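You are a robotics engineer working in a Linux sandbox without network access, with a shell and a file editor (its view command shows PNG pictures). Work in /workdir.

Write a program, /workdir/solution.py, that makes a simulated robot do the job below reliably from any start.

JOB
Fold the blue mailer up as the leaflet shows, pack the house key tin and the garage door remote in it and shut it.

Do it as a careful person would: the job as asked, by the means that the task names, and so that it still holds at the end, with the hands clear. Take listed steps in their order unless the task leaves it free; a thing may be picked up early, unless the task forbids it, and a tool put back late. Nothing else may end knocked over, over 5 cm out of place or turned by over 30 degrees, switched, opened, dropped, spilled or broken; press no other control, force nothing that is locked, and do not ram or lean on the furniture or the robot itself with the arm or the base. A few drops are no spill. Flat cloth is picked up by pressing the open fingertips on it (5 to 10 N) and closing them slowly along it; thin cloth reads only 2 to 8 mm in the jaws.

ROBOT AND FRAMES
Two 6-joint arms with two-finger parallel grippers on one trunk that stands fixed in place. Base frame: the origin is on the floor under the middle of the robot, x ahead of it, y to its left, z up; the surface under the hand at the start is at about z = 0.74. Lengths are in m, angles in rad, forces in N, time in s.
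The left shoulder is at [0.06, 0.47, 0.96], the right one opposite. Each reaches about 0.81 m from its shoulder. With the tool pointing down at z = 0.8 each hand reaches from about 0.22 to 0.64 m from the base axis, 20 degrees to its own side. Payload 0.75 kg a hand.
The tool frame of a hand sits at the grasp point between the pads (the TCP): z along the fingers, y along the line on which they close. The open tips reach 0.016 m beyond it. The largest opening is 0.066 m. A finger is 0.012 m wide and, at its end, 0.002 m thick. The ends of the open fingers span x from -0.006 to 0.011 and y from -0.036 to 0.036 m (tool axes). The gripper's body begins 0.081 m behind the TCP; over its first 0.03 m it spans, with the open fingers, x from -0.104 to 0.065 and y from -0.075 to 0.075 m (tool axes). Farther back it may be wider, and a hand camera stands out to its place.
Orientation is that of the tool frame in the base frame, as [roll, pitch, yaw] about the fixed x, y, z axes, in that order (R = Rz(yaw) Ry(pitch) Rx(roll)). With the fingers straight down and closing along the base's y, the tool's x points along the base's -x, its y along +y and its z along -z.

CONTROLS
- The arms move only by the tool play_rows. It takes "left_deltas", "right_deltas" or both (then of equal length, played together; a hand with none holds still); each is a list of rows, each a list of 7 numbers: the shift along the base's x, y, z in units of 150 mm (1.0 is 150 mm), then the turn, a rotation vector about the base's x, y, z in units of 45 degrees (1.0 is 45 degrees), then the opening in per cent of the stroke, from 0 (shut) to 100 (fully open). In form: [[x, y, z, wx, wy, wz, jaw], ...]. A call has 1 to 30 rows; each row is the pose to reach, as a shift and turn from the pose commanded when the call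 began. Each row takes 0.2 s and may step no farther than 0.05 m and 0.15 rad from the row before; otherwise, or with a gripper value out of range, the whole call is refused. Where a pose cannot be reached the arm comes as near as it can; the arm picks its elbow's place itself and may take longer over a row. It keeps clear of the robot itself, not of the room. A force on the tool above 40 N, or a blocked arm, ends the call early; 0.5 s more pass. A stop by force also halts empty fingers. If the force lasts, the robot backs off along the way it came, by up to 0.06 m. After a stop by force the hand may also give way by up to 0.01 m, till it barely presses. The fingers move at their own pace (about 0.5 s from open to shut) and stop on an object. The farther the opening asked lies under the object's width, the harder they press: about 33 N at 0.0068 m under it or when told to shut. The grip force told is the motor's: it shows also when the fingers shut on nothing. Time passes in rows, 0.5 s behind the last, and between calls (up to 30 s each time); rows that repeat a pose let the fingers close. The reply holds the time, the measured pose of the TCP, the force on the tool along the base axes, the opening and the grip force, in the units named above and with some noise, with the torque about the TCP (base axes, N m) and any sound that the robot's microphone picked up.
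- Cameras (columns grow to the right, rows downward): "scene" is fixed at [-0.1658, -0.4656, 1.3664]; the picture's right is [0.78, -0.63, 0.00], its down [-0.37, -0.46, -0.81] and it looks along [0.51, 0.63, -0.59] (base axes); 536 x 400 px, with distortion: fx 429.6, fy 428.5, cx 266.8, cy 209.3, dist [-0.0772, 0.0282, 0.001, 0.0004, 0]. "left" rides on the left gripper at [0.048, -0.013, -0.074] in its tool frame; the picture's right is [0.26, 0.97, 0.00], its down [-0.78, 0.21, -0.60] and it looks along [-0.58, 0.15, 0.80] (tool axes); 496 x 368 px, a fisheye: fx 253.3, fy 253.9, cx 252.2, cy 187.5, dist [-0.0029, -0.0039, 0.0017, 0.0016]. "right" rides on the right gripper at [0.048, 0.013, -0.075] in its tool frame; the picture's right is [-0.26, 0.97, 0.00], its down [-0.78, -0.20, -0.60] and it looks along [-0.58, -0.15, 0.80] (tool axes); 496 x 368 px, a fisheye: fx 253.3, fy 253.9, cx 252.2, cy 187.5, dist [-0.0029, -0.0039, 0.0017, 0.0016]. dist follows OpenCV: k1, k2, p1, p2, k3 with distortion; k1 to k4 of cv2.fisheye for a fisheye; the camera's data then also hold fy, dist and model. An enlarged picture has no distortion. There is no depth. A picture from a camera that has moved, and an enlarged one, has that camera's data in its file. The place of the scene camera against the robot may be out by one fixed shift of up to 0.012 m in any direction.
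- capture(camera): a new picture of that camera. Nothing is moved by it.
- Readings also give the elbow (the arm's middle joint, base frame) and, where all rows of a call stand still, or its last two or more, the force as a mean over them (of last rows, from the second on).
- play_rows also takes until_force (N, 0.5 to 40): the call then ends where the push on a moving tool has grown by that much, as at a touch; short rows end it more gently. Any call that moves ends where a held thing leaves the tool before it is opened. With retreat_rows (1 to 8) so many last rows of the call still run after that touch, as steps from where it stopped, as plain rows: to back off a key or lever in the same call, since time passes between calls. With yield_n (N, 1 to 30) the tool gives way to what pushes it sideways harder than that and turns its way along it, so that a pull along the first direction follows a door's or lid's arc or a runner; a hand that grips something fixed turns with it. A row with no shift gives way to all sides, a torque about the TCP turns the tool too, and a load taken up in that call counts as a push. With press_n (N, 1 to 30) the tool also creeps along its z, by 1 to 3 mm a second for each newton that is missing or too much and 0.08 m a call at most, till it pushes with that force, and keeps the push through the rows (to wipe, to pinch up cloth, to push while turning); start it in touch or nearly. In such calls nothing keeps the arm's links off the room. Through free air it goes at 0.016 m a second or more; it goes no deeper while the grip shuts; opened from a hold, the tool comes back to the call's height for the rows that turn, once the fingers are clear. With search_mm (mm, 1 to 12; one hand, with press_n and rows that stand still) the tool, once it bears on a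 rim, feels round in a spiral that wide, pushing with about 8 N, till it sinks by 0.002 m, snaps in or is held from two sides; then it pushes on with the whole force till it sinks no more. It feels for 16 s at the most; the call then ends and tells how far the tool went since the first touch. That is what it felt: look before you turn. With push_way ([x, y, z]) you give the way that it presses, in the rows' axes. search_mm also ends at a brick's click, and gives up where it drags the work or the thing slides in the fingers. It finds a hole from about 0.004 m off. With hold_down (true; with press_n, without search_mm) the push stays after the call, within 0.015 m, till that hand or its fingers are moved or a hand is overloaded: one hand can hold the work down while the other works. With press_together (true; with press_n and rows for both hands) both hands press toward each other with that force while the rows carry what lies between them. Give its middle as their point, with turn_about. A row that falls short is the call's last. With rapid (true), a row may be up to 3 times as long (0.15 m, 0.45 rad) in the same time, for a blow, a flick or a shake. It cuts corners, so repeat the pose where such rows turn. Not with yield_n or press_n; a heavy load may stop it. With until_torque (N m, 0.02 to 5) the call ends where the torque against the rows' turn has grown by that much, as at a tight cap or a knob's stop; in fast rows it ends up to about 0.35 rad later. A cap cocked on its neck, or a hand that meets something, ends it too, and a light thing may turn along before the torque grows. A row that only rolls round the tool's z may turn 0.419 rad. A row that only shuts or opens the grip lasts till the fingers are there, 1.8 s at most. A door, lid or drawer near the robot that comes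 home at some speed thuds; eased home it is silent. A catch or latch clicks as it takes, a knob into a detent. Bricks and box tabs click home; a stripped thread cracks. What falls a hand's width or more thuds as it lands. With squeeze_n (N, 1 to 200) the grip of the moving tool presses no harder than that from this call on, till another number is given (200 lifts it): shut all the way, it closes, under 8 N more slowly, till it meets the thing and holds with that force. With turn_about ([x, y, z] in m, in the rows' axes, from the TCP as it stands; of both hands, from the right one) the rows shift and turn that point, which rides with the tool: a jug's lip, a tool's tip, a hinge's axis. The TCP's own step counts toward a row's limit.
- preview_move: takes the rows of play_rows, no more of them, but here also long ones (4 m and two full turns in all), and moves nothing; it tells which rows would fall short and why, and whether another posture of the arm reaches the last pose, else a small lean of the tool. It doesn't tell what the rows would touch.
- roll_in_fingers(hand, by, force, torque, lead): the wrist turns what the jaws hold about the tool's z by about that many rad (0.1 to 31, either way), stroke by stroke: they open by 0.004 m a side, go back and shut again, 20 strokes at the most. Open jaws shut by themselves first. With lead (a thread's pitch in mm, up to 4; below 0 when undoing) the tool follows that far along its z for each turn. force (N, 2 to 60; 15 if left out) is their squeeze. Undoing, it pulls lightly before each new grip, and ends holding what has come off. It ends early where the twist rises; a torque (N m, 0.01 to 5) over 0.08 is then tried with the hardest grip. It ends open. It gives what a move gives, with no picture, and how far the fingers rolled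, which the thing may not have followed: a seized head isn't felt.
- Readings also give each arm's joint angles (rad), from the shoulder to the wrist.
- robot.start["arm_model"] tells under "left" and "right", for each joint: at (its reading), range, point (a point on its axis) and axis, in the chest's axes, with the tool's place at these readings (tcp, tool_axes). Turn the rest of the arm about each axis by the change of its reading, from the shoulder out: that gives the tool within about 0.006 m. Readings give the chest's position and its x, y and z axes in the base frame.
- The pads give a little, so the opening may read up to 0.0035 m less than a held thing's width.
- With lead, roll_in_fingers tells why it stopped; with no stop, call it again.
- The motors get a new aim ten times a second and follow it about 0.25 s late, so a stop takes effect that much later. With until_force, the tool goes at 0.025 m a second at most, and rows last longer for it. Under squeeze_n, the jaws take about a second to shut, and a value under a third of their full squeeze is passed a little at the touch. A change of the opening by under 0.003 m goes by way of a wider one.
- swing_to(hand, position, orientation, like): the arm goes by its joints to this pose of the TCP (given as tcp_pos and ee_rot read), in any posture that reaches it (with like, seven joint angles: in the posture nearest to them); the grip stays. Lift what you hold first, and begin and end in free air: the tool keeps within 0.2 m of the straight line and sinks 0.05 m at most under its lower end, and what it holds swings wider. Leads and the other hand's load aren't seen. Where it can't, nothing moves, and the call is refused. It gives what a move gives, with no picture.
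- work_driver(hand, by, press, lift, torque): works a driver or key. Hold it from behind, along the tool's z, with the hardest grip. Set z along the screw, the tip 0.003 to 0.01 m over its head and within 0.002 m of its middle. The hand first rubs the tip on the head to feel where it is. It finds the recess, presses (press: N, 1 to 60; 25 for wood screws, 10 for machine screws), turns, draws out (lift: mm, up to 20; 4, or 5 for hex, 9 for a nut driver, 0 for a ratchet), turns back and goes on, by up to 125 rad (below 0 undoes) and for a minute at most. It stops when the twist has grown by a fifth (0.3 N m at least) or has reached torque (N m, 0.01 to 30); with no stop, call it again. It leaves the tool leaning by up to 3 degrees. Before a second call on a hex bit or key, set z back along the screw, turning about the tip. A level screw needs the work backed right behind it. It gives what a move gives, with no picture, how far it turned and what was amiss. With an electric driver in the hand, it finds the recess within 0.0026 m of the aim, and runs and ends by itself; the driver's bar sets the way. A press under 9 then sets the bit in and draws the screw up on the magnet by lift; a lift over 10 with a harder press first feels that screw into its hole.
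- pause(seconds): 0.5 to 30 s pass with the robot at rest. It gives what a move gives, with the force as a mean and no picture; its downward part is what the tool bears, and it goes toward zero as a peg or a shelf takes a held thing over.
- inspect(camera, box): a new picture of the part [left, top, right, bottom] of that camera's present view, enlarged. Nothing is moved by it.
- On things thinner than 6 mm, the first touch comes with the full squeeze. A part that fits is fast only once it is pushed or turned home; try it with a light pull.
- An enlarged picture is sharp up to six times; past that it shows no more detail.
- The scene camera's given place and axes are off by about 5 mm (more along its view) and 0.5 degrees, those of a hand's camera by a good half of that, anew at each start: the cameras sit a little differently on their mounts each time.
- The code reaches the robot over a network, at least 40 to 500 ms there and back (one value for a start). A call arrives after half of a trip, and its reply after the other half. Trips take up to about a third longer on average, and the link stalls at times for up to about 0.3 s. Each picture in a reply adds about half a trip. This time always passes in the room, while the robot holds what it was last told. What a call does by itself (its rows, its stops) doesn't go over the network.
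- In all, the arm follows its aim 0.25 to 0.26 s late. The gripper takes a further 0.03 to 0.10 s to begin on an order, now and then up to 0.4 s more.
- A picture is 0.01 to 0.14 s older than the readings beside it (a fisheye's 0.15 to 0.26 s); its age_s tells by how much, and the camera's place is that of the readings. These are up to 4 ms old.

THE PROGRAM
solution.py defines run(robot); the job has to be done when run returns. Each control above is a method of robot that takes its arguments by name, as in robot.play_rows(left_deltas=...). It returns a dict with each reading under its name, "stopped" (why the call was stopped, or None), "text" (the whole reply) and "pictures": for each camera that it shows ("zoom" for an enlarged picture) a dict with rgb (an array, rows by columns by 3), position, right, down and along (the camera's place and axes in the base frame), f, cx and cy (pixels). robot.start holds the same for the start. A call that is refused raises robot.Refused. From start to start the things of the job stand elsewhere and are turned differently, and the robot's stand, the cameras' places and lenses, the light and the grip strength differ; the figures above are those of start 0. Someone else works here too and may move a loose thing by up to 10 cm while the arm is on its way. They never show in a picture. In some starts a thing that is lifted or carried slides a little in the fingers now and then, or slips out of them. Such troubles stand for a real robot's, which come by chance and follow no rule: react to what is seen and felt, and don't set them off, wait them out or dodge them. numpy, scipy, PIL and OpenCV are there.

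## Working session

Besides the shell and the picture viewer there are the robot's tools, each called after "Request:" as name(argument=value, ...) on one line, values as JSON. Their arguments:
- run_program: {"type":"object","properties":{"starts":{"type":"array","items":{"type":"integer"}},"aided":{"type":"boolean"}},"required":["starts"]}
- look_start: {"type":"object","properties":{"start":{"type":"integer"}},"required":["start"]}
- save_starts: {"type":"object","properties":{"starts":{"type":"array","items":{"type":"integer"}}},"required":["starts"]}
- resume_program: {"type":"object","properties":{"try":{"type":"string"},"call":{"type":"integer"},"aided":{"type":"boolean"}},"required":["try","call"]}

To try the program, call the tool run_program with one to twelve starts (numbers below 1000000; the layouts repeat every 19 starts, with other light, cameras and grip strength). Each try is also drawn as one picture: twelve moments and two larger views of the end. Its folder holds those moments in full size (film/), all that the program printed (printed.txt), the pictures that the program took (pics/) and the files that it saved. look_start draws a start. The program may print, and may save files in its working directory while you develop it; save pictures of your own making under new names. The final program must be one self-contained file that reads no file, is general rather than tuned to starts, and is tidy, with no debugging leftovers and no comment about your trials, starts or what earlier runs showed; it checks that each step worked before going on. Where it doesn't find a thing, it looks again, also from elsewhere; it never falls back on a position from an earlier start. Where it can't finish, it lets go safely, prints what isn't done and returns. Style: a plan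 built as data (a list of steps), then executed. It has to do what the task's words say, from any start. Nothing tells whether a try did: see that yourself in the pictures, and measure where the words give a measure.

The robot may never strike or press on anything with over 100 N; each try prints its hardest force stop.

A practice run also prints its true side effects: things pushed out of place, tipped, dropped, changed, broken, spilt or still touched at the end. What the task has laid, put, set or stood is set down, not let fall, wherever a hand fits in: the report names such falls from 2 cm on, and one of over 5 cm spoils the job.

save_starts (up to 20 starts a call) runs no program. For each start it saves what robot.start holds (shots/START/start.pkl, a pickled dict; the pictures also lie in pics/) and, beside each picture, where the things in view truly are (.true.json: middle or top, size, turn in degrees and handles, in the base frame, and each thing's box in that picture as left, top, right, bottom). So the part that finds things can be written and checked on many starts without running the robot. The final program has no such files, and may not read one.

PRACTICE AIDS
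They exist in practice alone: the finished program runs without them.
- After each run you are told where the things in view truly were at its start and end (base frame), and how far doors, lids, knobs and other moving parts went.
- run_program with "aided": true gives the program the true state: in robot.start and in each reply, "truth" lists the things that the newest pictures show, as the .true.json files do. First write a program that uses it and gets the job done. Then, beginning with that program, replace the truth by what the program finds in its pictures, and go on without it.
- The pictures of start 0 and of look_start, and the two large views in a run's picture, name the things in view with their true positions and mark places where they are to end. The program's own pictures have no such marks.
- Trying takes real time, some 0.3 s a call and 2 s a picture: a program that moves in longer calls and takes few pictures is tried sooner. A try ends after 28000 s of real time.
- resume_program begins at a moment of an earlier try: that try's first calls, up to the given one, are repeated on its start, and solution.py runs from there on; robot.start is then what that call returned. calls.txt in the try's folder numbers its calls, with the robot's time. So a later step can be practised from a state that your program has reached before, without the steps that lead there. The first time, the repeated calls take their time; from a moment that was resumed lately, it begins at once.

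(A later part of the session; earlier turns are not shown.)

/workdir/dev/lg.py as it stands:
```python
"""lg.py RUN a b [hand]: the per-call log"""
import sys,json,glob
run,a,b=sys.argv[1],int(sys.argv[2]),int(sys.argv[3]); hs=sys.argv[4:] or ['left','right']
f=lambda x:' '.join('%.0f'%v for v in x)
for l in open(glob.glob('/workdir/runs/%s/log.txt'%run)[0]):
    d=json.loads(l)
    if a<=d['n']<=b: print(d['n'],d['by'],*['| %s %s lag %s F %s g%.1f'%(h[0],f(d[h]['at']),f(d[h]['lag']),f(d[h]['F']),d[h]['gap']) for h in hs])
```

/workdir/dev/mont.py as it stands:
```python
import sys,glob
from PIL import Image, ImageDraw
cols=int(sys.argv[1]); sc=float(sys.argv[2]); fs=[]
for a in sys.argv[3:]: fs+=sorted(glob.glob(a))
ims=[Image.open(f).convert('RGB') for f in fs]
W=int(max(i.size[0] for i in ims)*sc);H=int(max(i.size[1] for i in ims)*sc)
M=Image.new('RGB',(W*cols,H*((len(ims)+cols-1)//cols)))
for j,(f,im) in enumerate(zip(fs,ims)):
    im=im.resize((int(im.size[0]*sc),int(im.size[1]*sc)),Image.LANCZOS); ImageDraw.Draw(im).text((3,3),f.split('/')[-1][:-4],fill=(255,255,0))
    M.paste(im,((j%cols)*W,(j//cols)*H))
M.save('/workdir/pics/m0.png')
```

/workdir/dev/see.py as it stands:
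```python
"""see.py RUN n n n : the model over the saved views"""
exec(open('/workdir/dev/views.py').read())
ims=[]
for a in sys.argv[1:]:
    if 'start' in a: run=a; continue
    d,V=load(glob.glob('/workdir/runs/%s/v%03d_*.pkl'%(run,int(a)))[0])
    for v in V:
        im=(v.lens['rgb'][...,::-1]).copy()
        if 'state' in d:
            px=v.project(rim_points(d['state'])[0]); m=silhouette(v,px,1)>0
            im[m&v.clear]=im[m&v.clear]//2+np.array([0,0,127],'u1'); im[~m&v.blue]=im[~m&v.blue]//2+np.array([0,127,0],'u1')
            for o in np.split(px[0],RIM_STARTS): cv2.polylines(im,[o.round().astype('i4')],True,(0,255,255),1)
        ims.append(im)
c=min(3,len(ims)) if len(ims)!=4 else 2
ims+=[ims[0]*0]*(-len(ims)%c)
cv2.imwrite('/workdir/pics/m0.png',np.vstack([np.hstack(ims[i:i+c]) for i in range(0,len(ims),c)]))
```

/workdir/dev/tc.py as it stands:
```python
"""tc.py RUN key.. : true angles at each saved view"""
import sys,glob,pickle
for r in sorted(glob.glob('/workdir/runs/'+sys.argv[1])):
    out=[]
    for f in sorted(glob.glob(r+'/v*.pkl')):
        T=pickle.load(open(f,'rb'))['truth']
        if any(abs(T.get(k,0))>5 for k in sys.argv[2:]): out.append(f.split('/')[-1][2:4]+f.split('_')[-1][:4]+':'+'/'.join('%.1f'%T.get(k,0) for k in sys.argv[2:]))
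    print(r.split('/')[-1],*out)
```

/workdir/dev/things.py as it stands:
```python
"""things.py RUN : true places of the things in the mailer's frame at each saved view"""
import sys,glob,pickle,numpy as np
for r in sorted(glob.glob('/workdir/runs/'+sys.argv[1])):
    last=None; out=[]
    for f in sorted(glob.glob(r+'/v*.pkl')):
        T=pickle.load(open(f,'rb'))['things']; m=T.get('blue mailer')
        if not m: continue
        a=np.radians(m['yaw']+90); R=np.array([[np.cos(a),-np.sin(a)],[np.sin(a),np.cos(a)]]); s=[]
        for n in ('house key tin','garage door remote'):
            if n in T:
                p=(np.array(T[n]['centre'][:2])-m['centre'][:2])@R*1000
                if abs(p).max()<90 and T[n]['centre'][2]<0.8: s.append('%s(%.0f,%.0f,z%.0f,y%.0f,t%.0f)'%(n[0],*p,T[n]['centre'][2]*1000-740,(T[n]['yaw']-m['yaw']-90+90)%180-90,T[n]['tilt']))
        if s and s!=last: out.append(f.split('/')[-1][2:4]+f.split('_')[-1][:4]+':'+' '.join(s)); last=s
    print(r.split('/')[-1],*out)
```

View /workdir/pics/m0.png

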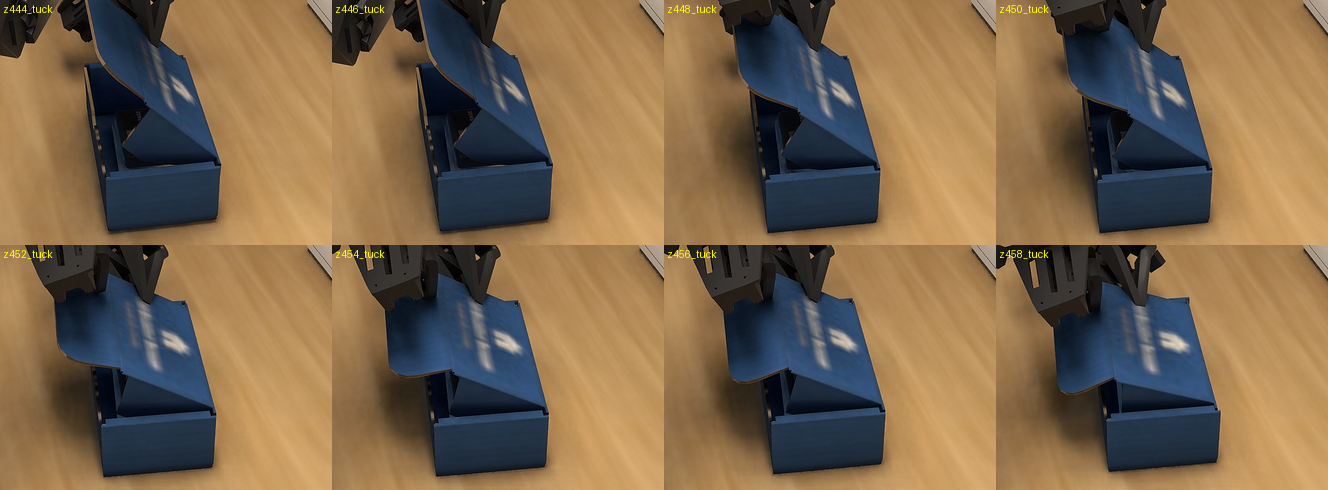

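```bash
cd /workdir && r=runs/071_start41; python dev/mont.py 4 0.62 $r/z480* $r/z485* $r/z487* $r/z489* $r/z491* $r/z493* $r/z495* $r/z498* ; python dev/lg.py 071_start41 482 498; echo; python dev/lg.py 071_start42 468 486; echo;  python dev/lg.py 071_start38 482 494
```

```text
482 shut | l -7 43 81 lag 4 2 7 F 2 1 11 g5.5 | r 9 -12 124 lag -1 -4 -7 F -4 -6 0 g0.0
484 shut | l -7 43 81 lag 4 2 7 F 3 1 11 g5.5 | r 1 -8 106 lag 1 -0 -8 F 3 6 -0 g0.0
486 shut | l -7 43 81 lag 4 2 7 F 3 1 12 g5.5 | r -15 -5 101 lag -5 3 6 F 3 6 -1 g0.0
488 shut | l -6 42 85 lag -0 -1 1 F 1 0 6 g14.4 | r -15 -5 102 lag -5 3 6 F 4 6 -1 g0.0
490 shut | l 10 141 137 lag -0 -0 0 F -1 -1 -2 g15.7 | r -15 -5 104 lag -5 3 8 F 3 4 -1 g0.0
492 shut | l 11 142 139 lag 1 0 2 F 1 -0 -3 g15.7 | r -27 -6 73 lag -7 2 12 F 1 0 4 g0.0
494 shut | l 12 142 140 lag 1 0 3 F 0 -0 -3 g15.7 | r -26 -4 66 lag -6 4 5 F -2 -3 11 g0.0
496 shut | l 12 142 143 lag 2 0 6 F 1 1 -2 g15.7 | r -26 -4 65 lag 0 0 -2 F -2 -2 11 g0.0
497 shut | l 12 142 144 lag 2 0 6 F 0 -1 -2 g15.7 | r -24 -6 126 lag 2 -2 -10 F -0 -1 -3 g0.0

468 shut | l -11 46 80 lag 5 2 5 F 1 1 4 g5.1 | r 7 -13 125 lag 2 -5 -5 F -3 -4 0 g0.0
470 shut | l -11 46 80 lag 4 2 5 F 2 2 5 g5.1 | r -5 -8 105 lag -1 -0 -7 F 3 4 -1 g0.0
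472 shut | l -11 46 80 lag 5 2 5 F 2 2 5 g5.1 | r -18 -5 95 lag -4 3 2 F 4 7 -1 g0.0
474 shut | l -11 46 84 lag -1 -0 1 F -0 0 2 g15.7 | r -18 -5 97 lag -4 3 3 F 4 6 -1 g0.0
476 shut | l 8 143 143 lag 2 -2 5 F -1 -0 -2 g16.2 | r -18 -4 98 lag -4 4 5 F 2 5 -0 g0.0
478 shut | l 9 144 145 lag 1 1 2 F -2 -0 -2 g16.2 | r -27 -5 72 lag -5 3 10 F 0 1 3 g0.0
480 shut | l 10 144 146 lag 2 1 4 F -1 0 -3 g16.2 | r -27 -5 56 lag -5 3 -6 F 1 -3 16 g0.0
482 shut | l 12 144 150 lag 4 1 7 F -0 0 -2 g16.2 | r -27 -4 56 lag 0 0 0 F -0 -2 8 g0.0
483 shut | l 12 144 150 lag 4 1 7 F -0 0 -1 g16.2 | r -25 -6 118 lag 2 -2 -8 F 0 0 -2 g0.0
485 shut | l 12 144 151 lag 4 1 8 F 1 -1 -1 g16.2 | r -24 -5 122 lag 1 1 4 F 0 1 -1 g0.0
486 flap_is_in | l 12 144 152 lag 4 1 9 F 1 -1 -1 g16.2 | r -52 -112 207 lag 4 2 7 F 2 5 -0 g66.1

482 shut | l -7 47 79 lag 5 4 5 F 3 2 8 g5.2 | r -8 -6 110 lag 1 2 2 F 2 4 0 g0.0
484 shut | l -7 47 79 lag 5 4 4 F 3 1 8 g5.2 | r -16 -10 89 lag 0 -2 1 F 2 1 14 g0.0
486 shut | l -6 47 83 lag -0 0 1 F 2 -3 6 g14.6 | r -17 -10 89 lag 0 -2 1 F 2 1 12 g0.0
488 shut | l 6 147 139 lag 0 1 2 F -1 -0 -2 g16.0 | r -19 -9 87 lag -2 -1 -1 F 0 2 4 g0.0
490 shut | l 7 147 141 lag 0 0 1 F -0 -0 -3 g16.0 | r -25 -9 63 lag -2 -1 1 F 1 1 3 g0.0
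492 shut | l 7 147 142 lag 1 0 3 F 0 -0 -2 g16.0 | r -25 -9 57 lag -2 -1 -5 F -1 -3 9 g0.0
494 shut | l 8 147 145 lag 2 1 6 F 1 -1 -3 g16.0 | r -25 -8 57 lag 0 0 -0 F -1 -4 11 g0.0
```

View /workdir/pics/m0.png

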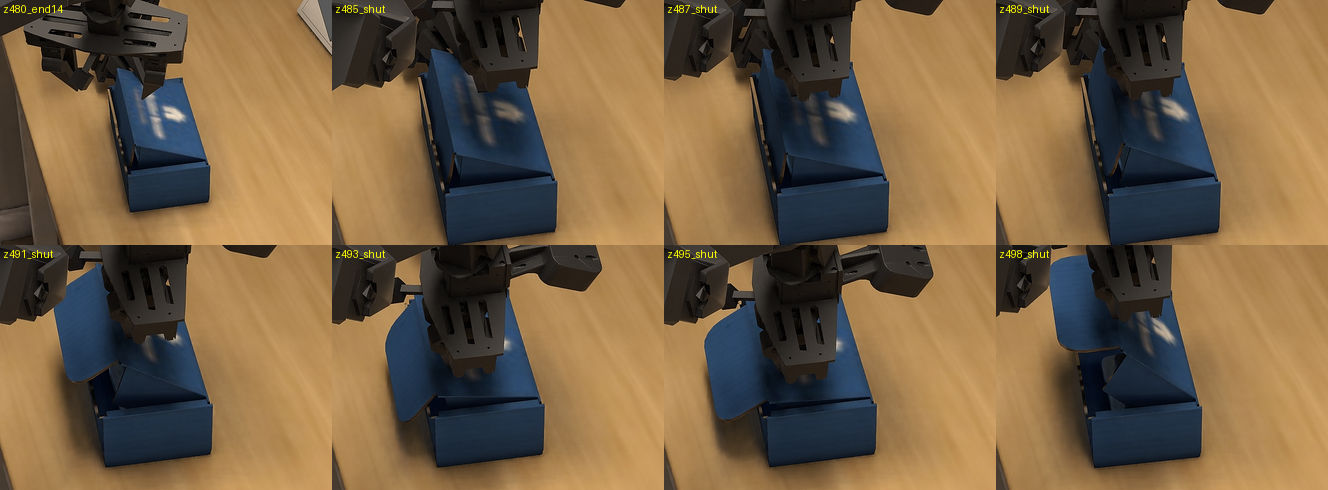

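```bash
cd /workdir && python dev/see.py 071_start47 61 62 071_start40 55 071_start42 57 071_start43 55 071_start41 58 && cat dev/views.py && cat src/a_geom.py | sed -n 60,193p
```

```text
import pickle,glob,sys,numpy as np,cv2
exec(''.join(open('/workdir/src/%s.py'%n).read() for n in ('a_geom','b_arm','c_look')))
np.set_printoptions(precision=1,suppress=True,linewidth=200)
def load(f):
    d=pickle.load(open(f,'rb')); st=pickle.load(open(sorted(glob.glob(f.rsplit('/',1)[0]+'/s[0-9]*.pkl'))[0],'rb'))[1]
    arms={h:Arm(h,st) for h in HANDS}
    for h,a in arms.items(): a.bias,a.mount=d['cal'][h]
    V=[]
    for h,q,lens in d['views']:
        arms[h].q=q; V.append(View(arms[h],lens))
    return d,V
def between(tip, R, way, gap):
    """Where the middle between the fingertips is when the finger that closes along `way` is at `tip`."""
    return np.asarray(tip, float) + R[:, 1] * np.sign(R[:, 1] @ way) * gap / 2


# ---------------------------------------------------------------- the mailer

def mirrored(half):
    return half + [(u, -v) for u, v in half[::-1] if v]


def build_panels():
    """name: (parent, a point on its crease, the azimuth in which it lies from there, outline on the flat blank)"""
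    panels = {
        "base": (None, (0, 0), 0, mirrored([(-46.5, 83.2), (46.5, 83.2)])),
        "front": ("base", (-46.5, 0), 180, mirrored(
            [(-93, 0), (-94.5, 5.5), (-98.5, 9.5), (-104.3, 11), (-104.3, 80.8), (-46.5, 80.8)])),
        "back": ("base", (46.5, 0), 0, mirrored([(46.5, 80.8), (104.4, 80.8)])),
        "lid": ("back", (104.4, 0), 0, mirrored([(104.4, 72), (194.4, 72)])),
        "flap": ("lid", (194.4, 0), 0, mirrored(
            [(194.4, 67.3), (223.7, 67.3), (232, 65.4), (239.6, 61), (244.3, 53.7), (246, 45.5)])),
    }
    ear = [(102.3, 80.8), (101, 97.5), (86.5, 122.2), (53.5, 122.2), (49.7, 118), (49.7, 80.8)]
    sides = {
        "front ear": ("front", 80.8, [(-u, v) for u, v in ear]),
        "back ear": ("back", 80.8, ear),
        "outer": ("base", 83.2, [(-48, 83.2), (-48, 141.5), (48, 141.5), (48, 83.2)]),
        "top": ("%s outer", 141.5, [(-44.2, 141.5), (-44, 148.2), (44, 148.2), (44.2, 141.5)]),
        "inner": ("%s top", 148.2, [(-44, 148.2), (-41, 204), (41, 204), (44, 148.2)]),
        "wing": ("lid", 72, [(107.3, 72), (108.3, 80.7), (111.3, 88), (117, 96.4), (125, 104.7), (134, 113),
                             (144.7, 120.8), (170, 120.8), (187.3, 72)]),
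    }
    for side, s in (("left", 1), ("right", -1)):
        for name, (parent, crease, outline) in sides.items():
            panels[side + " " + name] = (parent.replace("%s", side), (0, s * crease), 90 * s,
                                         [(u, s * v) for u, v in outline])
    return panels


PANELS = build_panels()
CARD = 3.0


def panel_poses(folds):
    """For each panel the turn and shift that take it from the flat blank to its folded place."""
    poses = {"base": (np.eye(3), np.zeros(3))}
    for name, (parent, point, az, _) in PANELS.items():
        if parent:
            R, t = poses[parent]
            E, pivot = spin(heading(az - 90), folds.get(name, 0.0)), vec(*point, CARD / 2)
            poses[name] = (R @ E, t + R @ (pivot - E @ pivot))
    return poses


def tilt_of(state):
    return rodrigues(np.radians([state.get("roll", 0), state.get("pitch", 0), 0]))


def on_panel(name, u, v, folds, z=0.0):
    """Where a point of the flat blank is when it is folded."""
    R, t = panel_poses(folds)[name]
    return R @ vec(u, v, z) + t


def edge_grip(u, v, az, side):
    """A tip pose that pinches the flat blank: fingers along the azimuth, the tool's y up (side 1) or down (-1)."""
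    return vec(u, v, CARD / 2), np.c_[np.cross(UP * side, heading(az)), UP * side, heading(az)]


def folded(name, pose, folds):
    """Where a pose that rides on a panel of the flat blank is when it is folded."""
    R, t = panel_poses(folds)[name]
    return R @ pose[0] + t, R @ pose[1]


def unfolded(name, pose, folds):
    R, t = panel_poses(folds)[name]
    return R.T @ (pose[0] - t), R.T @ pose[1]


def swung(pose, pivot, axis, angle):
    E = spin(axis, angle)
    return pivot + E @ (pose[0] - pivot), E @ pose[1]


def rolled(pose, angle, rim):
    """A pose that rides on the mailer when that is rolled about a line along u, `rim` from its middle."""
    return swung(pose, vec(0, -np.sign(angle) * rim, 0), (1, 0, 0), angle)


def backed(pose, distance):
    return pose[0] - pose[1][:, 2] * distance, pose[1]


def on_arc(name, radius, angle, along):
    """The point of a panel at `radius` from its crease and `along` it, when only that crease is folded."""
    _, point, az, _ = PANELS[name]
    out, a = heading(az), np.radians(angle)
    return vec(*point, CARD / 2) + np.abs(heading(az + 90)) * along + radius * (out * np.cos(a) + vec(0, 0, np.sin(a)))


class Frame:
    """A place and turn on the table."""

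    def __init__(self, x=0.0, y=0.0, yaw=0.0):
        self.origin, self.yaw, self.R = vec(x, y, 0), float(yaw), rz(yaw)

    def world(self, p):
        return np.asarray(p, float) @ self.R.T + self.origin

    def local(self, p):
        return (np.asarray(p, float) - self.origin) @ self.R

    def near(self, other, distance, turn):
        return np.linalg.norm(self.origin - other.origin) < distance and abs(wrap(self.yaw - other.yaw)) < turn

    def carried(self, pose, goal, share):
        """A pose in this frame after riding with it `share` of the way to `goal`."""
        on_way = Frame(*(self.origin + (goal.origin - self.origin) * share)[:2],
                       self.yaw + wrap(goal.yaw - self.yaw) * share)
        return self.local(on_way.world(pose[0])), self.R.T @ on_way.R @ pose[1]


WORLD = Frame()


def hooked(name, radius, angle, along, R, lap):
    """Where a fingertip is that reaches `lap` under the edge of a panel, whichever of the two touches the other."""
    edge = on_arc(name, radius, angle, along)
    inward = (on_arc(name, 0, angle, along) - edge) / radius
    outside = (on_arc(name, radius, angle - 1, along) - edge) / np.radians(radius)
    finger = R[:, 2] / np.hypot(R[:, 2] @ inward, R[:, 2] @ outside)
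    return edge + outside * (CARD / 2 + lap * max(0, finger @ outside)) \
        + inward * lap * (finger @ inward if finger @ outside > 0 else 1)
```

View /workdir/pics/m0.png

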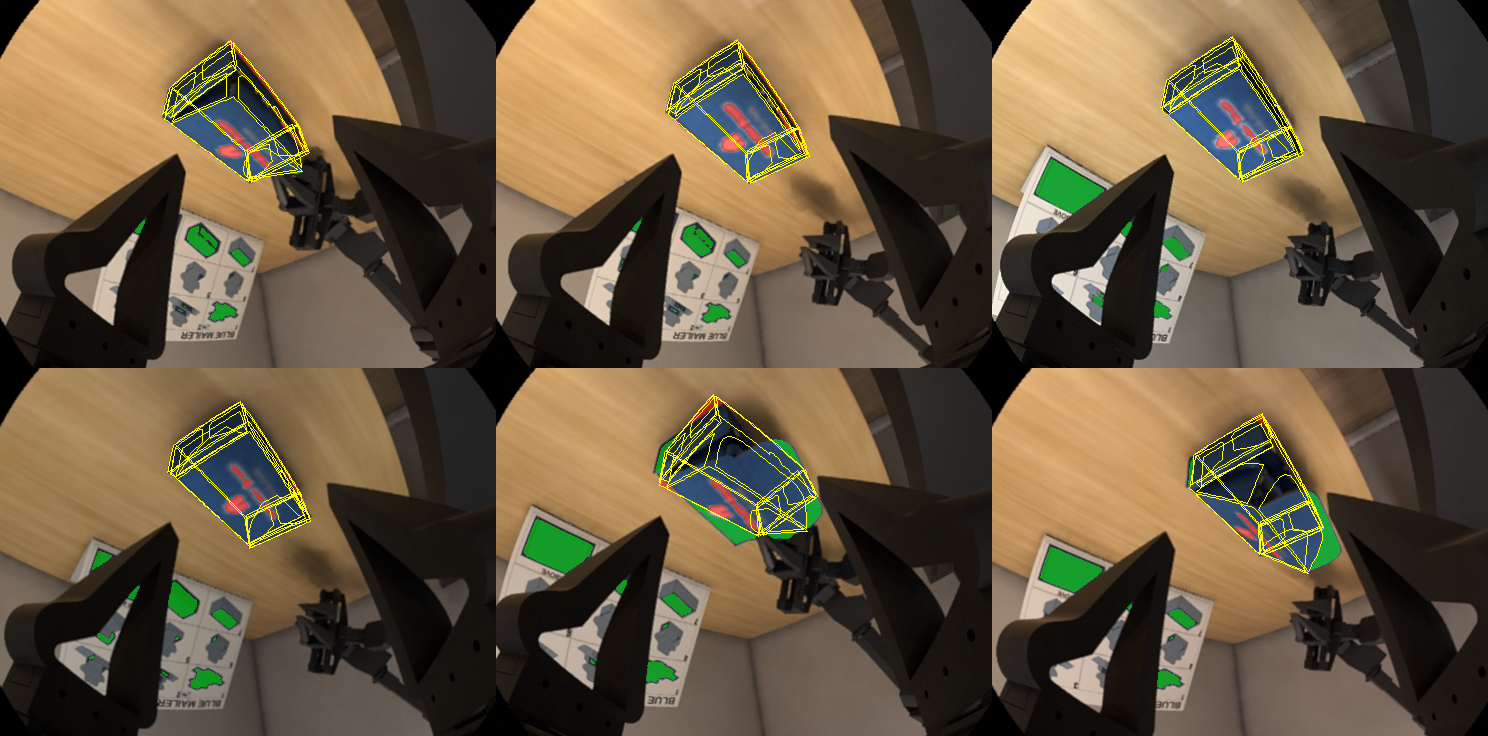

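```bash
cd /workdir && for s in 40 47; do echo "--- $s"; awk '/== 11 /{f=1} /== 12 /{f=0} f' runs/071_start$s/dev.txt | cut -c1-170; done; echo --- 41; awk '/== 10 /{f=1} /== 11 /{f=0} f' runs/071_start41/dev.txt | cut -c1-170; python dev/things.py '071_start*' | cut -c1-250
```

```text
--- 40
== 11 pack #289 t536
#295 v26 settle m0.02 378 9 -10 front=90 lid=-55
#296 v27 house None None
#297 v28 house None None
#300 v29 house [393. 440.] ('err', array([ 5., -0.]), -2, 'tilt', 0)
#302 v30 house [393. 440.] ('err', array([ 6., -0.]), -2, 'tilt', 0)
!! Trouble('the house key tin is not between the fingers') [('pack', 1220), ('pick', 1160), ('require', 765)]
#306 TRUE fail11 
== 11 pack #310 t565
#314 v31 settle m0.02 378 9 -10 front=90 lid=-55
#315 v32 house None None
#316 v33 house None None
#319 v34 house [325. 466.] ('err', array([6., 1.]), -2, 'tilt', 0)
#321 v35 house [325. 465.] ('err', array([6., 0.]), -1, 'tilt', 0)
#328 v36 held [-4. -0.  8.] ('true', array([-2.,  0.,  6.]), 2)
#331 v37 pack m0.02 380 10 -11
#341 v38 pack m0.02 377 9 -10
#342 v39 house [2. 5.] ('err', array([-1., -0.]), -1, 'tilt', 0)
--- 47
== 11 pack #303 t601
#309 v29 settle m0.03 380 10 -10 front=92 lid=-58
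#310 v30 house None None
#311 v31 house None None
#314 v32 house [361. 395.] ('err', array([-1., -0.]), 0, 'tilt', 0)
#316 v33 house [362. 395.] ('err', array([-1., -0.]), 0, 'tilt', 0)
!! Trouble('the house key tin is not between the fingers') [('pack', 1220), ('pick', 1160), ('require', 765)]
#320 TRUE fail11 
== 11 pack #324 t634
#328 v34 settle m0.03 380 10 -10 front=92 lid=-58
#329 v35 house None None
#330 v36 house None None
#333 v37 house [415. 385.] ('err', array([-1., -1.]), 0, 'tilt', 0)
#335 v38 house [415. 385.] ('err', array([0., 0.]), 0, 'tilt', 0)
#342 v39 held [4. 0. 5.] ('true', array([4., 0., 4.]), 2)
#345 v40 pack m0.02 380 10 -10
#355 v41 pack m0.03 380 10 -10 front=92(83)
#356 v42 house [0. 4.] ('err', array([-0.,  1.]), -1, 'tilt', 0)
--- 41
== 10 fold_side #251 t527
#257 v24 hold m0.02 378 23 5
#261 v25 hold m0.02 378 23 5 front=96(90)
!! Trouble('the front wall is not between the fingers') [('fold_side', 1106), ('hold', 988), ('pinch', 968)]
#264 TRUE fail10 RBE=89
== 10 fold_side #270 t552
#274 v26 hold m0.02 366 17 -1
#278 v27 hold m0.02 366 18 -1 front=96(88)
#288 v28 hold m0.01 379 9 -10
   sound #297 click
#307 v29 fold_side m0.01 379 12 -9
#308 TRUE end10 LFE=89 LI=85 LO=90 LT=95
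071_start38 38pack:h(1,4,z11,y-90,t0) 43hold:h(1,4,z12,y-89,t0) 44sett:h(2,5,z11,y-90,t0) 51pack:h(2,5,z11,y-90,t0) g(-1,-0,z27,y88,t0) 55lid.:h(1,4,z11,y-90,t0) g(-2,-1,z27,y88,t0) 56wing:h(3,3,z11,y-88,t0) g(-0,-3,z27,y-90,t0) 57tuck:h(2,3,z12,y-88
071_start39 32pack:h(-1,3,z11,y-90,t0) 37hold:h(-1,3,z11,y89,t0) 38sett:h(-1,4,z11,y89,t0) 45pack:h(-1,4,z11,y89,t0) g(2,-3,z27,y-89,t0) 49lid.:h(-2,3,z11,y89,t0) g(1,-4,z27,y-89,t0) 50wing:h(-1,3,z11,y88,t0) g(2,-4,z27,y-90,t0) 51tuck:h(0,4,z12,y89,
071_start40 38pack:h(2,6,z11,y-89,t0) 47pack:h(2,6,z11,y-89,t0) g(2,2,z27,y-90,t0) 51lid.:h(1,5,z11,y-90,t0) g(-0,1,z27,y89,t0) 52wing:h(-0,6,z11,y89,t0) g(-1,2,z27,y88,t0) 53tuck:h(0,6,z12,y89,t1) g(-2,2,z28,y88,t1) 54in.p:h(-2,7,z11,y89,t0) g(-3,3,
071_start41 37pack:h(1,7,z11,y-90,t0) 43sett:h(1,8,z11,y-90,t0) 50pack:h(1,8,z11,y-90,t0) g(6,-0,z27,y89,t0) 54lid.:h(-0,7,z11,y-90,t0) g(4,-2,z27,y89,t0) 55wing:h(1,6,z11,y-89,t0) g(7,-3,z27,y-90,t0) 56tuck:h(1,5,z12,y-88,t1) g(7,-3,z28,y-89,t1) 57i
071_start42 36pack:h(-0,3,z11,y-89,t0) 41hold:h(-1,2,z11,y-89,t0) 42sett:h(-0,3,z11,y-89,t0) 49pack:h(-0,3,z11,y-89,t0) g(-0,-5,z27,y-90,t0) 53lid.:h(-2,2,z12,y-89,t0) g(-2,-7,z27,y-90,t0) 54wing:h(-1,2,z11,y-88,t0) g(-2,-7,z27,y-89,t0) 55tuck:h(-2,1
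071_start43 35pack:h(-1,9,z11,y-90,t0) 40hold:h(-2,10,z11,y88,t0) 41sett:h(-1,9,z11,y88,t0) 48pack:h(-2,9,z11,y89,t0) g(-3,7,z27,y-89,t0) 52lid.:h(-3,9,z11,y88,t0) g(-4,6,z27,y-90,t0) 53wing:h(-3,8,z11,y88,t0) g(-4,6,z27,y-89,t0) 54tuck:h(-3,9,z13,y8
071_start45 39pack:h(1,5,z11,y-89,t0) 48pack:h(1,5,z11,y-89,t0) g(0,0,z27,y-90,t0) 52lid.:h(-1,5,z12,y-90,t0) g(-2,-1,z28,y89,t0) 53wing:h(-1,3,z11,y-88,t0) g(-3,-2,z27,y-89,t0) 54tuck:h(-2,4,z12,y-88,t1) g(-3,-1,z28,y-89,t1) 55in.p:h(-2,4,z11,y-88,t
071_start47 41pack:h(1,4,z11,y-90,t0) 46hold:h(1,4,z11,y-89,t0) 54pack:h(2,4,z11,y-89,t0) g(4,4,z27,y-90,t0) 58lid.:h(0,4,z11,y-90,t0) g(2,2,z27,y89,t0) 59wing:h(3,3,z11,y-89,t0) g(4,3,z27,y-90,t0) 60tuck:h(2,3,z12,y-89,t1) g(4,2,z28,y89,t1) 61in.p:h
```

```bash
cd /workdir && python dev/lg.py 071_start41 253 290 right; python dev/see.py 071_start41 25 27; python dev/tc.py '071_start*' front back | cut -c1-900
```

```text
253 let_go | r -61 -138 173 lag -0 -0 0 F 2 1 -1 g66.1
254 hold | r -60 -104 172 lag 0 -0 2 F -2 -3 -1 g66.1
255 hold | r -60 -104 173 lag 0 0 0 F -2 -3 -1 g66.1
258 hold | r -57 -71 70 lag -3 -5 -5 F 1 2 2 g36.0
259 hold | r -57 -71 70 lag -0 0 -1 F -0 0 1 g36.0
262 hold | r -34 -39 65 lag 8 9 30 F -8 -11 24 g35.0
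263 pinch | r -38 -43 40 lag 5 5 5 F 0 0 4 g0.2
265 let_go | r -39 -44 38 lag 3 4 3 F 2 1 3 g29.8
266 let_go | r -33 -68 90 lag 0 1 -2 F 4 4 -2 g30.0
267 withdraw | r -33 -69 90 lag -0 -1 -0 F 4 3 -1 g50.0
268 withdraw | r -28 -94 143 lag -1 0 -1 F -1 -1 -3 g50.0
269 withdraw | r -24 -92 196 lag 5 2 3 F -0 -1 -2 g50.0
270 f | r -23 -91 197 lag 0 0 1 F -0 1 -3 g50.0
271 hold | r -62 -104 172 lag -2 -0 2 F 4 4 -0 g66.0
272 hold | r -63 -104 172 lag -0 0 -0 F 2 4 1 g66.0
275 hold | r -57 -68 73 lag -3 -2 -3 F -0 1 1 g35.9
276 hold | r -57 -68 72 lag -0 -0 -1 F 0 1 2 g35.9
279 hold | r -41 -48 37 lag 2 0 3 F -1 -3 0 g35.9
280 pinch | r -40 -47 38 lag 3 1 3 F -1 0 5 g1.9
281 aside | r -40 -47 38 lag 3 1 3 F -0 -0 5 g1.9
282 hold | r -40 -49 36 lag 1 -2 -2 F 2 3 -3 g2.0
283 hold | r -42 -48 36 lag 1 -1 0 F 1 3 -2 g2.0
284 hold | r -44 -47 37 lag -0 -0 2 F -2 -4 1 g2.0
285 hold | r -44 -46 37 lag -0 0 2 F -2 -3 1 g2.0
286 hold | r -44 -46 37 lag -0 1 2 F -1 -3 1 g2.0
289 lift_side | r -47 -45 37 lag 0 1 2 F -0 -2 0 g2.0
290 lift_side | r -45 -63 50 lag 2 0 1 F 0 1 -0 g2.0
071_start38 12stan:82.5/0.0 13stan:82.5/0.0 14hold:82.5/0.0 15hold:82.5/0.0 16hold:90.5/-0.1 17back:95.0/88.3 18hold:90.0/86.6 19ear.:90.5/86.5 20ear.:90.4/86.1 21hold:86.8/0.0 22hold:86.8/86.1 23hold:89.8/84.5 24ear.:90.5/85.7 25ear.:90.5/85.7 26side:90.5/85.9 27hold:90.5/0.0 28hold:90.5/85.9 29hold:91.2/85.8 30side:90.2/86.0 31sett:90.2/0.0 32thin:90.2/0.0 33thin:90.2/0.0 36held:90.2/86.0 37pack:90.2/86.0 38pack:83.5/0.0 39thin:83.5/0.0 40sett:83.5/0.0 41hold:83.5/0.0 42hold:83.5/83.7 43hold:89.2/83.7 44sett:89.2/0.0 45thin:89.2/0.0 46thin:89.2/0.0 49held:89.2/83.7 50pack:89.2/83.7 51pack:89.2/0.0 52thin:89.2/0.0 53sett:89.2/0.0 55lid.:89.2/85.2 56wing:89.1/86.3 57tuck:89.1/88.1 58in.p:89.0/90.2
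071_start39 06stan:86.0/0.0 07stan:86.0/0.0 08hold:86.0/0.0 09hold:86.0/0.0 10hold:90.9/-0.0 11back:94.4/85.0 12hold:89.7/82.6 13ear.:90.5/85.0 14ear.:90.3/84.9 15hold:86.4/0.0 16hold:86.4/84.9 17hold:89.3/82.8 18ear.:90.4/85.1 19ear.:90.3/83.4 20side:90.5/82.8 21hold:90.5/0.0 22hold:90.5/82.8 23hold:91.2/82.6 24side:89.4/82.8 25sett:89.4/0.0 26thin:89.4/0.0 27thin:89.4/0.0 30held:89.4/82.8 31pack:89.4/82.8 32pack:82.1/0.0 33thin:82.1/0.0 34sett:82.1/0.0 35hold:82.1/0.0 36hold:82.1/82.1 37hold:87.6/82.1 38sett:87.6/0.0 39thin:87.6/0.0 40thin:87.6/0.0 43held:87.6/82.1 44pack:87.6/82.1 45pack:87.6/0.0 46thin:87.6/0.0 47sett:87.6/0.0 49lid.:87.6/82.4 50wing:87.6/83.2 51tuck:87.6/85.6 52in.p:87.4/90.1 53in.p:0.0/90.4
071_start40 07stan:84.7/0.0 08stan:84.7/0.0 09hold:84.7/0.0 10hold:84.7/0.0 11hold:90.3/0.1 12back:94.4/84.6 13hold:89.7/82.2 14ear.:90.3/83.6 15ear.:90.1/82.8 16hold:87.0/0.0 17hold:87.0/82.8 18hold:89.5/81.4 19ear.:89.8/84.8 20ear.:89.8/83.2 21side:90.0/82.7 22hold:90.0/0.0 23hold:90.0/82.7 24hold:91.2/82.7 25side:89.1/82.8 26sett:89.1/0.0 27thin:89.1/0.0 28thin:89.1/0.0 31sett:89.1/0.0 32thin:89.1/0.0 33thin:89.1/0.0 36held:89.1/82.8 37pack:89.1/82.8 38pack:85.7/0.0 39thin:85.7/0.0 40sett:85.7/0.0 41thin:85.7/0.0 42thin:85.7/0.0 45held:85.7/82.1 46pack:85.7/82.1 47pack:85.7/0.0 48thin:85.7/0.0 49sett:85.7/0.0 51lid.:85.6/82.4 52wing:85.6/83.0 53tuck:85.6/84.8 54in.p:85.5/88.0 56in.p:82.5/0.0
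071_start41 09stan:83.1/0.0 10stan:83.1/0.0 11hold:83.1/0.0 12hold:83.1/0.0 13hold:89.7/-0.1 14back:94.7/88.3 15hold:89.8/86.6 16ear.:90.2/87.2 17ear.:90.1/86.9 18hold:87.3/0.0 19hold:87.3/86.9 20hold:89.9/85.3 21ear.:90.2/87.2 22ear.:90.1/87.1 23side:90.2/86.2 24hold:90.2/0.0 25hold:90.2/86.2 26hold:88.5/0.0 27hold:88.5/85.9 28hold:91.2/85.9 29side:89.3/86.3 30sett:89.3/0.0 31thin:89.3/0.0 32thin:89.3/0.0 35held:89.3/86.3 36pack:89.3/86.3 37pack:81.9/0.0 38thin:81.9/0.0 39sett:81.9/0.0 40hold:81.9/0.0 41hold:81.9/82.1 42hold:88.0/82.1 43sett:88.1/0.0 44thin:88.1/0.0 45thin:88.1/0.0 48held:88.1/82.2 49pack:88.1/82.2 50pack:88.1/0.0 51thin:88.1/0.0 52sett:88.1/0.0 54lid.:88.1/82.4 55wing:88.0/83.6 56tuck:88.0/86.6 57in.p:87.9/90.9 58in.p:85.0/91.3
071_start42 10stan:82.8/0.0 11stan:82.8/0.0 12hold:82.8/0.0 13hold:82.8/0.0 14hold:89.7/0.1 15back:94.8/88.8 16hold:90.2/87.3 17ear.:90.7/85.8 18ear.:90.6/85.8 19hold:86.2/0.0 20hold:86.2/85.8 21hold:89.6/84.4 22ear.:90.6/83.1 23ear.:90.6/83.0 24side:91.0/83.4 25hold:91.0/0.0 26hold:91.0/83.4 27hold:91.2/83.5 28side:89.5/84.0 29sett:89.5/0.0 30thin:89.5/0.0 31thin:89.5/0.0 34held:89.5/84.0 35pack:89.5/84.0 36pack:83.2/0.0 37thin:83.2/0.0 38sett:83.2/0.0 39hold:83.2/0.0 40hold:83.2/83.2 41hold:88.8/83.2 42sett:88.9/0.0 43thin:88.9/0.0 44thin:88.9/0.0 47held:88.9/83.2 48pack:88.9/83.2 49pack:88.9/0.0 50thin:88.9/0.0 51sett:88.9/0.0 53lid.:88.9/83.4 54wing:88.8/84.9 55tuck:88.8/86.5 56in.p:88.3/91.2
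071_start43 09stan:84.4/0.0 10stan:84.4/0.0 11hold:84.4/0.0 12hold:84.4/0.0 13hold:90.1/0.1 14back:94.8/84.7 15hold:90.4/83.0 16ear.:90.8/84.9 17ear.:90.6/84.5 18hold:89.1/0.0 19hold:89.1/84.5 20hold:90.3/81.8 21ear.:90.1/85.0 22ear.:90.0/84.8 23side:90.0/83.7 24hold:90.0/0.0 25hold:90.0/83.7 26hold:91.3/83.6 27side:89.2/83.8 28sett:89.2/0.0 29thin:89.2/0.0 30thin:89.2/0.0 33held:89.2/83.8 34pack:89.2/83.8 35pack:82.2/0.0 36thin:82.2/0.0 37sett:82.2/0.0 38hold:82.2/0.0 39hold:82.2/82.2 40hold:88.5/82.3 41sett:88.5/0.0 42thin:88.5/0.0 43thin:88.5/0.0 46held:88.5/82.3 47pack:88.5/82.3 48pack:88.5/0.0 49thin:88.5/0.0 50sett:88.5/0.0 52lid.:88.5/82.5 53wing:88.4/83.1 54tuck:88.4/87.6 55in.p:88.4/91.3 56tuck:88.4/91.3 57in.p:88.4/91.3 58tuck:88.4/90.8 59lid.:88.3/91.3
071_start45 13stan:81.6/0.0 14stan:81.6/0.0 15hold:81.6/0.0 16hold:81.6/0.0 17hold:90.9/0.0 18back:94.7/84.7 19hold:89.1/81.3 20ear.:90.4/84.8 21ear.:90.2/83.4 22hold:85.0/0.0 23hold:85.0/83.4 24hold:88.9/81.5 25ear.:89.8/83.4 26ear.:89.7/82.9 27side:89.7/82.4 28hold:89.7/0.0 29hold:89.7/82.4 30hold:91.1/82.4 31side:89.7/82.5 32sett:89.7/0.0 33thin:89.7/0.0 34thin:89.7/0.0 37held:89.7/82.5 38pack:89.7/82.5 39pack:85.3/0.0 40thin:85.3/0.0 41sett:85.3/0.0 42thin:85.3/0.0 43thin:85.3/0.0 46held:85.3/82.1 47pack:85.3/82.1 48pack:85.3/0.0 49thin:85.3/0.0 50sett:85.3/0.0 52lid.:85.3/82.2 53wing:85.2/82.7 54tuck:85.2/84.3 55in.p:85.1/86.2 56in.p:0.0/87.7
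071_start47 10stan:85.2/0.0 11stan:85.2/0.0 12hold:85.2/0.0 13hold:85.2/0.0 14hold:89.7/0.1 15back:94.7/84.6 16hold:89.9/82.4 17ear.:90.1/84.7 18ear.:90.1/83.9 19hold:89.3/0.0 20hold:89.3/83.9 21hold:89.5/81.9 22ear.:90.3/84.1 23ear.:90.3/83.3 24side:90.8/82.7 25hold:90.8/0.0 26hold:90.8/82.7 27hold:91.3/82.7 28side:89.2/82.6 29sett:89.2/0.0 30thin:89.2/0.0 31thin:89.2/0.0 34sett:89.2/0.0 35thin:89.2/0.0 36thin:89.2/0.0 39held:89.2/82.6 40pack:89.2/82.6 41pack:83.2/0.0 42thin:83.2/0.0 43sett:83.2/0.0 44hold:83.2/0.0 45hold:83.2/82.1 46hold:87.9/82.1 47sett:87.9/0.0 48thin:87.9/0.0 49thin:87.9/0.0 52held:87.9/82.1 53pack:87.9/82.1 54pack:87.9/0.0 55thin:87.9/0.0 56sett:87.9/0.0 58lid.:87.9/82.3 59wing:87.9/83.3 60tuck:87.9/85.5 61in.p:87.8/89.7
```

View /workdir/pics/m0.png

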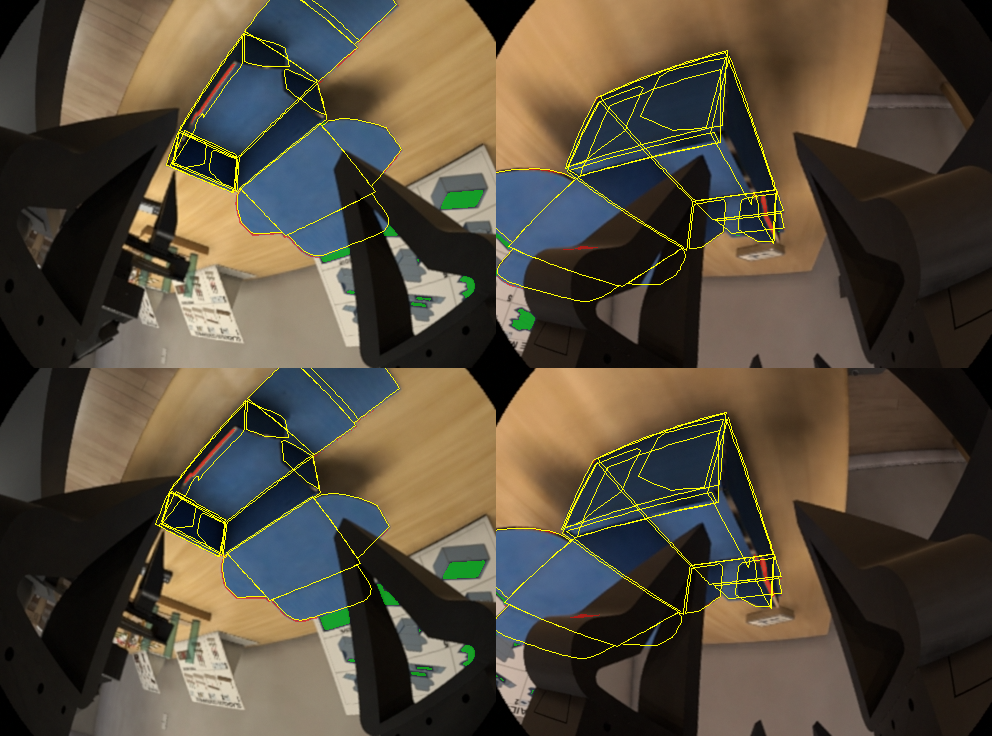

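```bash
cd /workdir && python dev/lg.py 071_start41 512 519 left; python dev/lg.py 071_start43 518 524 left; echo; python dev/lg.py 071_start43 424 433 left; python dev/mont.py 4 0.7 runs/071_start41/z503* runs/071_start41/z518* runs/071_start43/z509* runs/071_start43/z524*
```

```text
512 find_lid | l 17 175 205 lag 0 -0 1 F 2 -0 -2 g35.7
514 clamp_wing | l 10 131 104 lag 3 -2 2 F -2 1 3 g43.5
515 clamp_wing | l 9 90 97 lag -0 1 -2 F -3 1 3 g43.5
516 clamp_wing | l 14 44 101 lag -1 -0 -1 F -3 2 1 g23.9
517 clamp_wing | l 12 46 104 lag -1 -1 -4 F 4 -2 -2 g2.3
519 withdraw | l 11 46 104 lag -2 -0 -5 F 2 -1 -3 g22.5
518 find_lid | l 21 112 141 lag -0 0 1 F 2 -1 -3 g27.7
520 clamp_wing | l 19 132 113 lag -4 -1 -1 F -4 1 2 g43.7
521 clamp_wing | l 26 86 108 lag 2 -2 -3 F -3 1 2 g43.7
522 clamp_wing | l 32 46 113 lag 2 1 1 F -4 2 1 g24.3
523 clamp_wing | l 32 48 112 lag 1 1 -6 F 5 -2 -4 g0.3

424 turn_wing | l 32 88 110 lag -3 1 -9 F 4 -3 -1 g29.8
425 turn_wing | l 21 100 154 lag -1 2 -7 F 4 -3 -1 g29.8
426 clamp_wing | l -0 197 194 lag -0 -3 4 F 4 -1 -1 g43.9
427 flip | l 1 199 188 lag 1 2 -6 F 1 -1 1 g43.9
428 clamp_wing | l 57 154 110 lag -4 -0 -12 F -4 2 2 g43.9
429 clamp_wing | l 61 109 115 lag 1 -1 -2 F -5 1 2 g43.9
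430 clamp_wing | l 57 46 116 lag 0 2 -1 F -4 4 2 g24.5
431 clamp_wing | l 57 47 116 lag -3 -0 -6 F -1 -2 -1 g5.2
432 clamp_wing | l 57 47 116 lag -2 -0 -0 F -3 -0 1 g5.2
433 fold_wings | l 59 48 116 lag -1 1 -1 F -2 -1 1 g5.1
```

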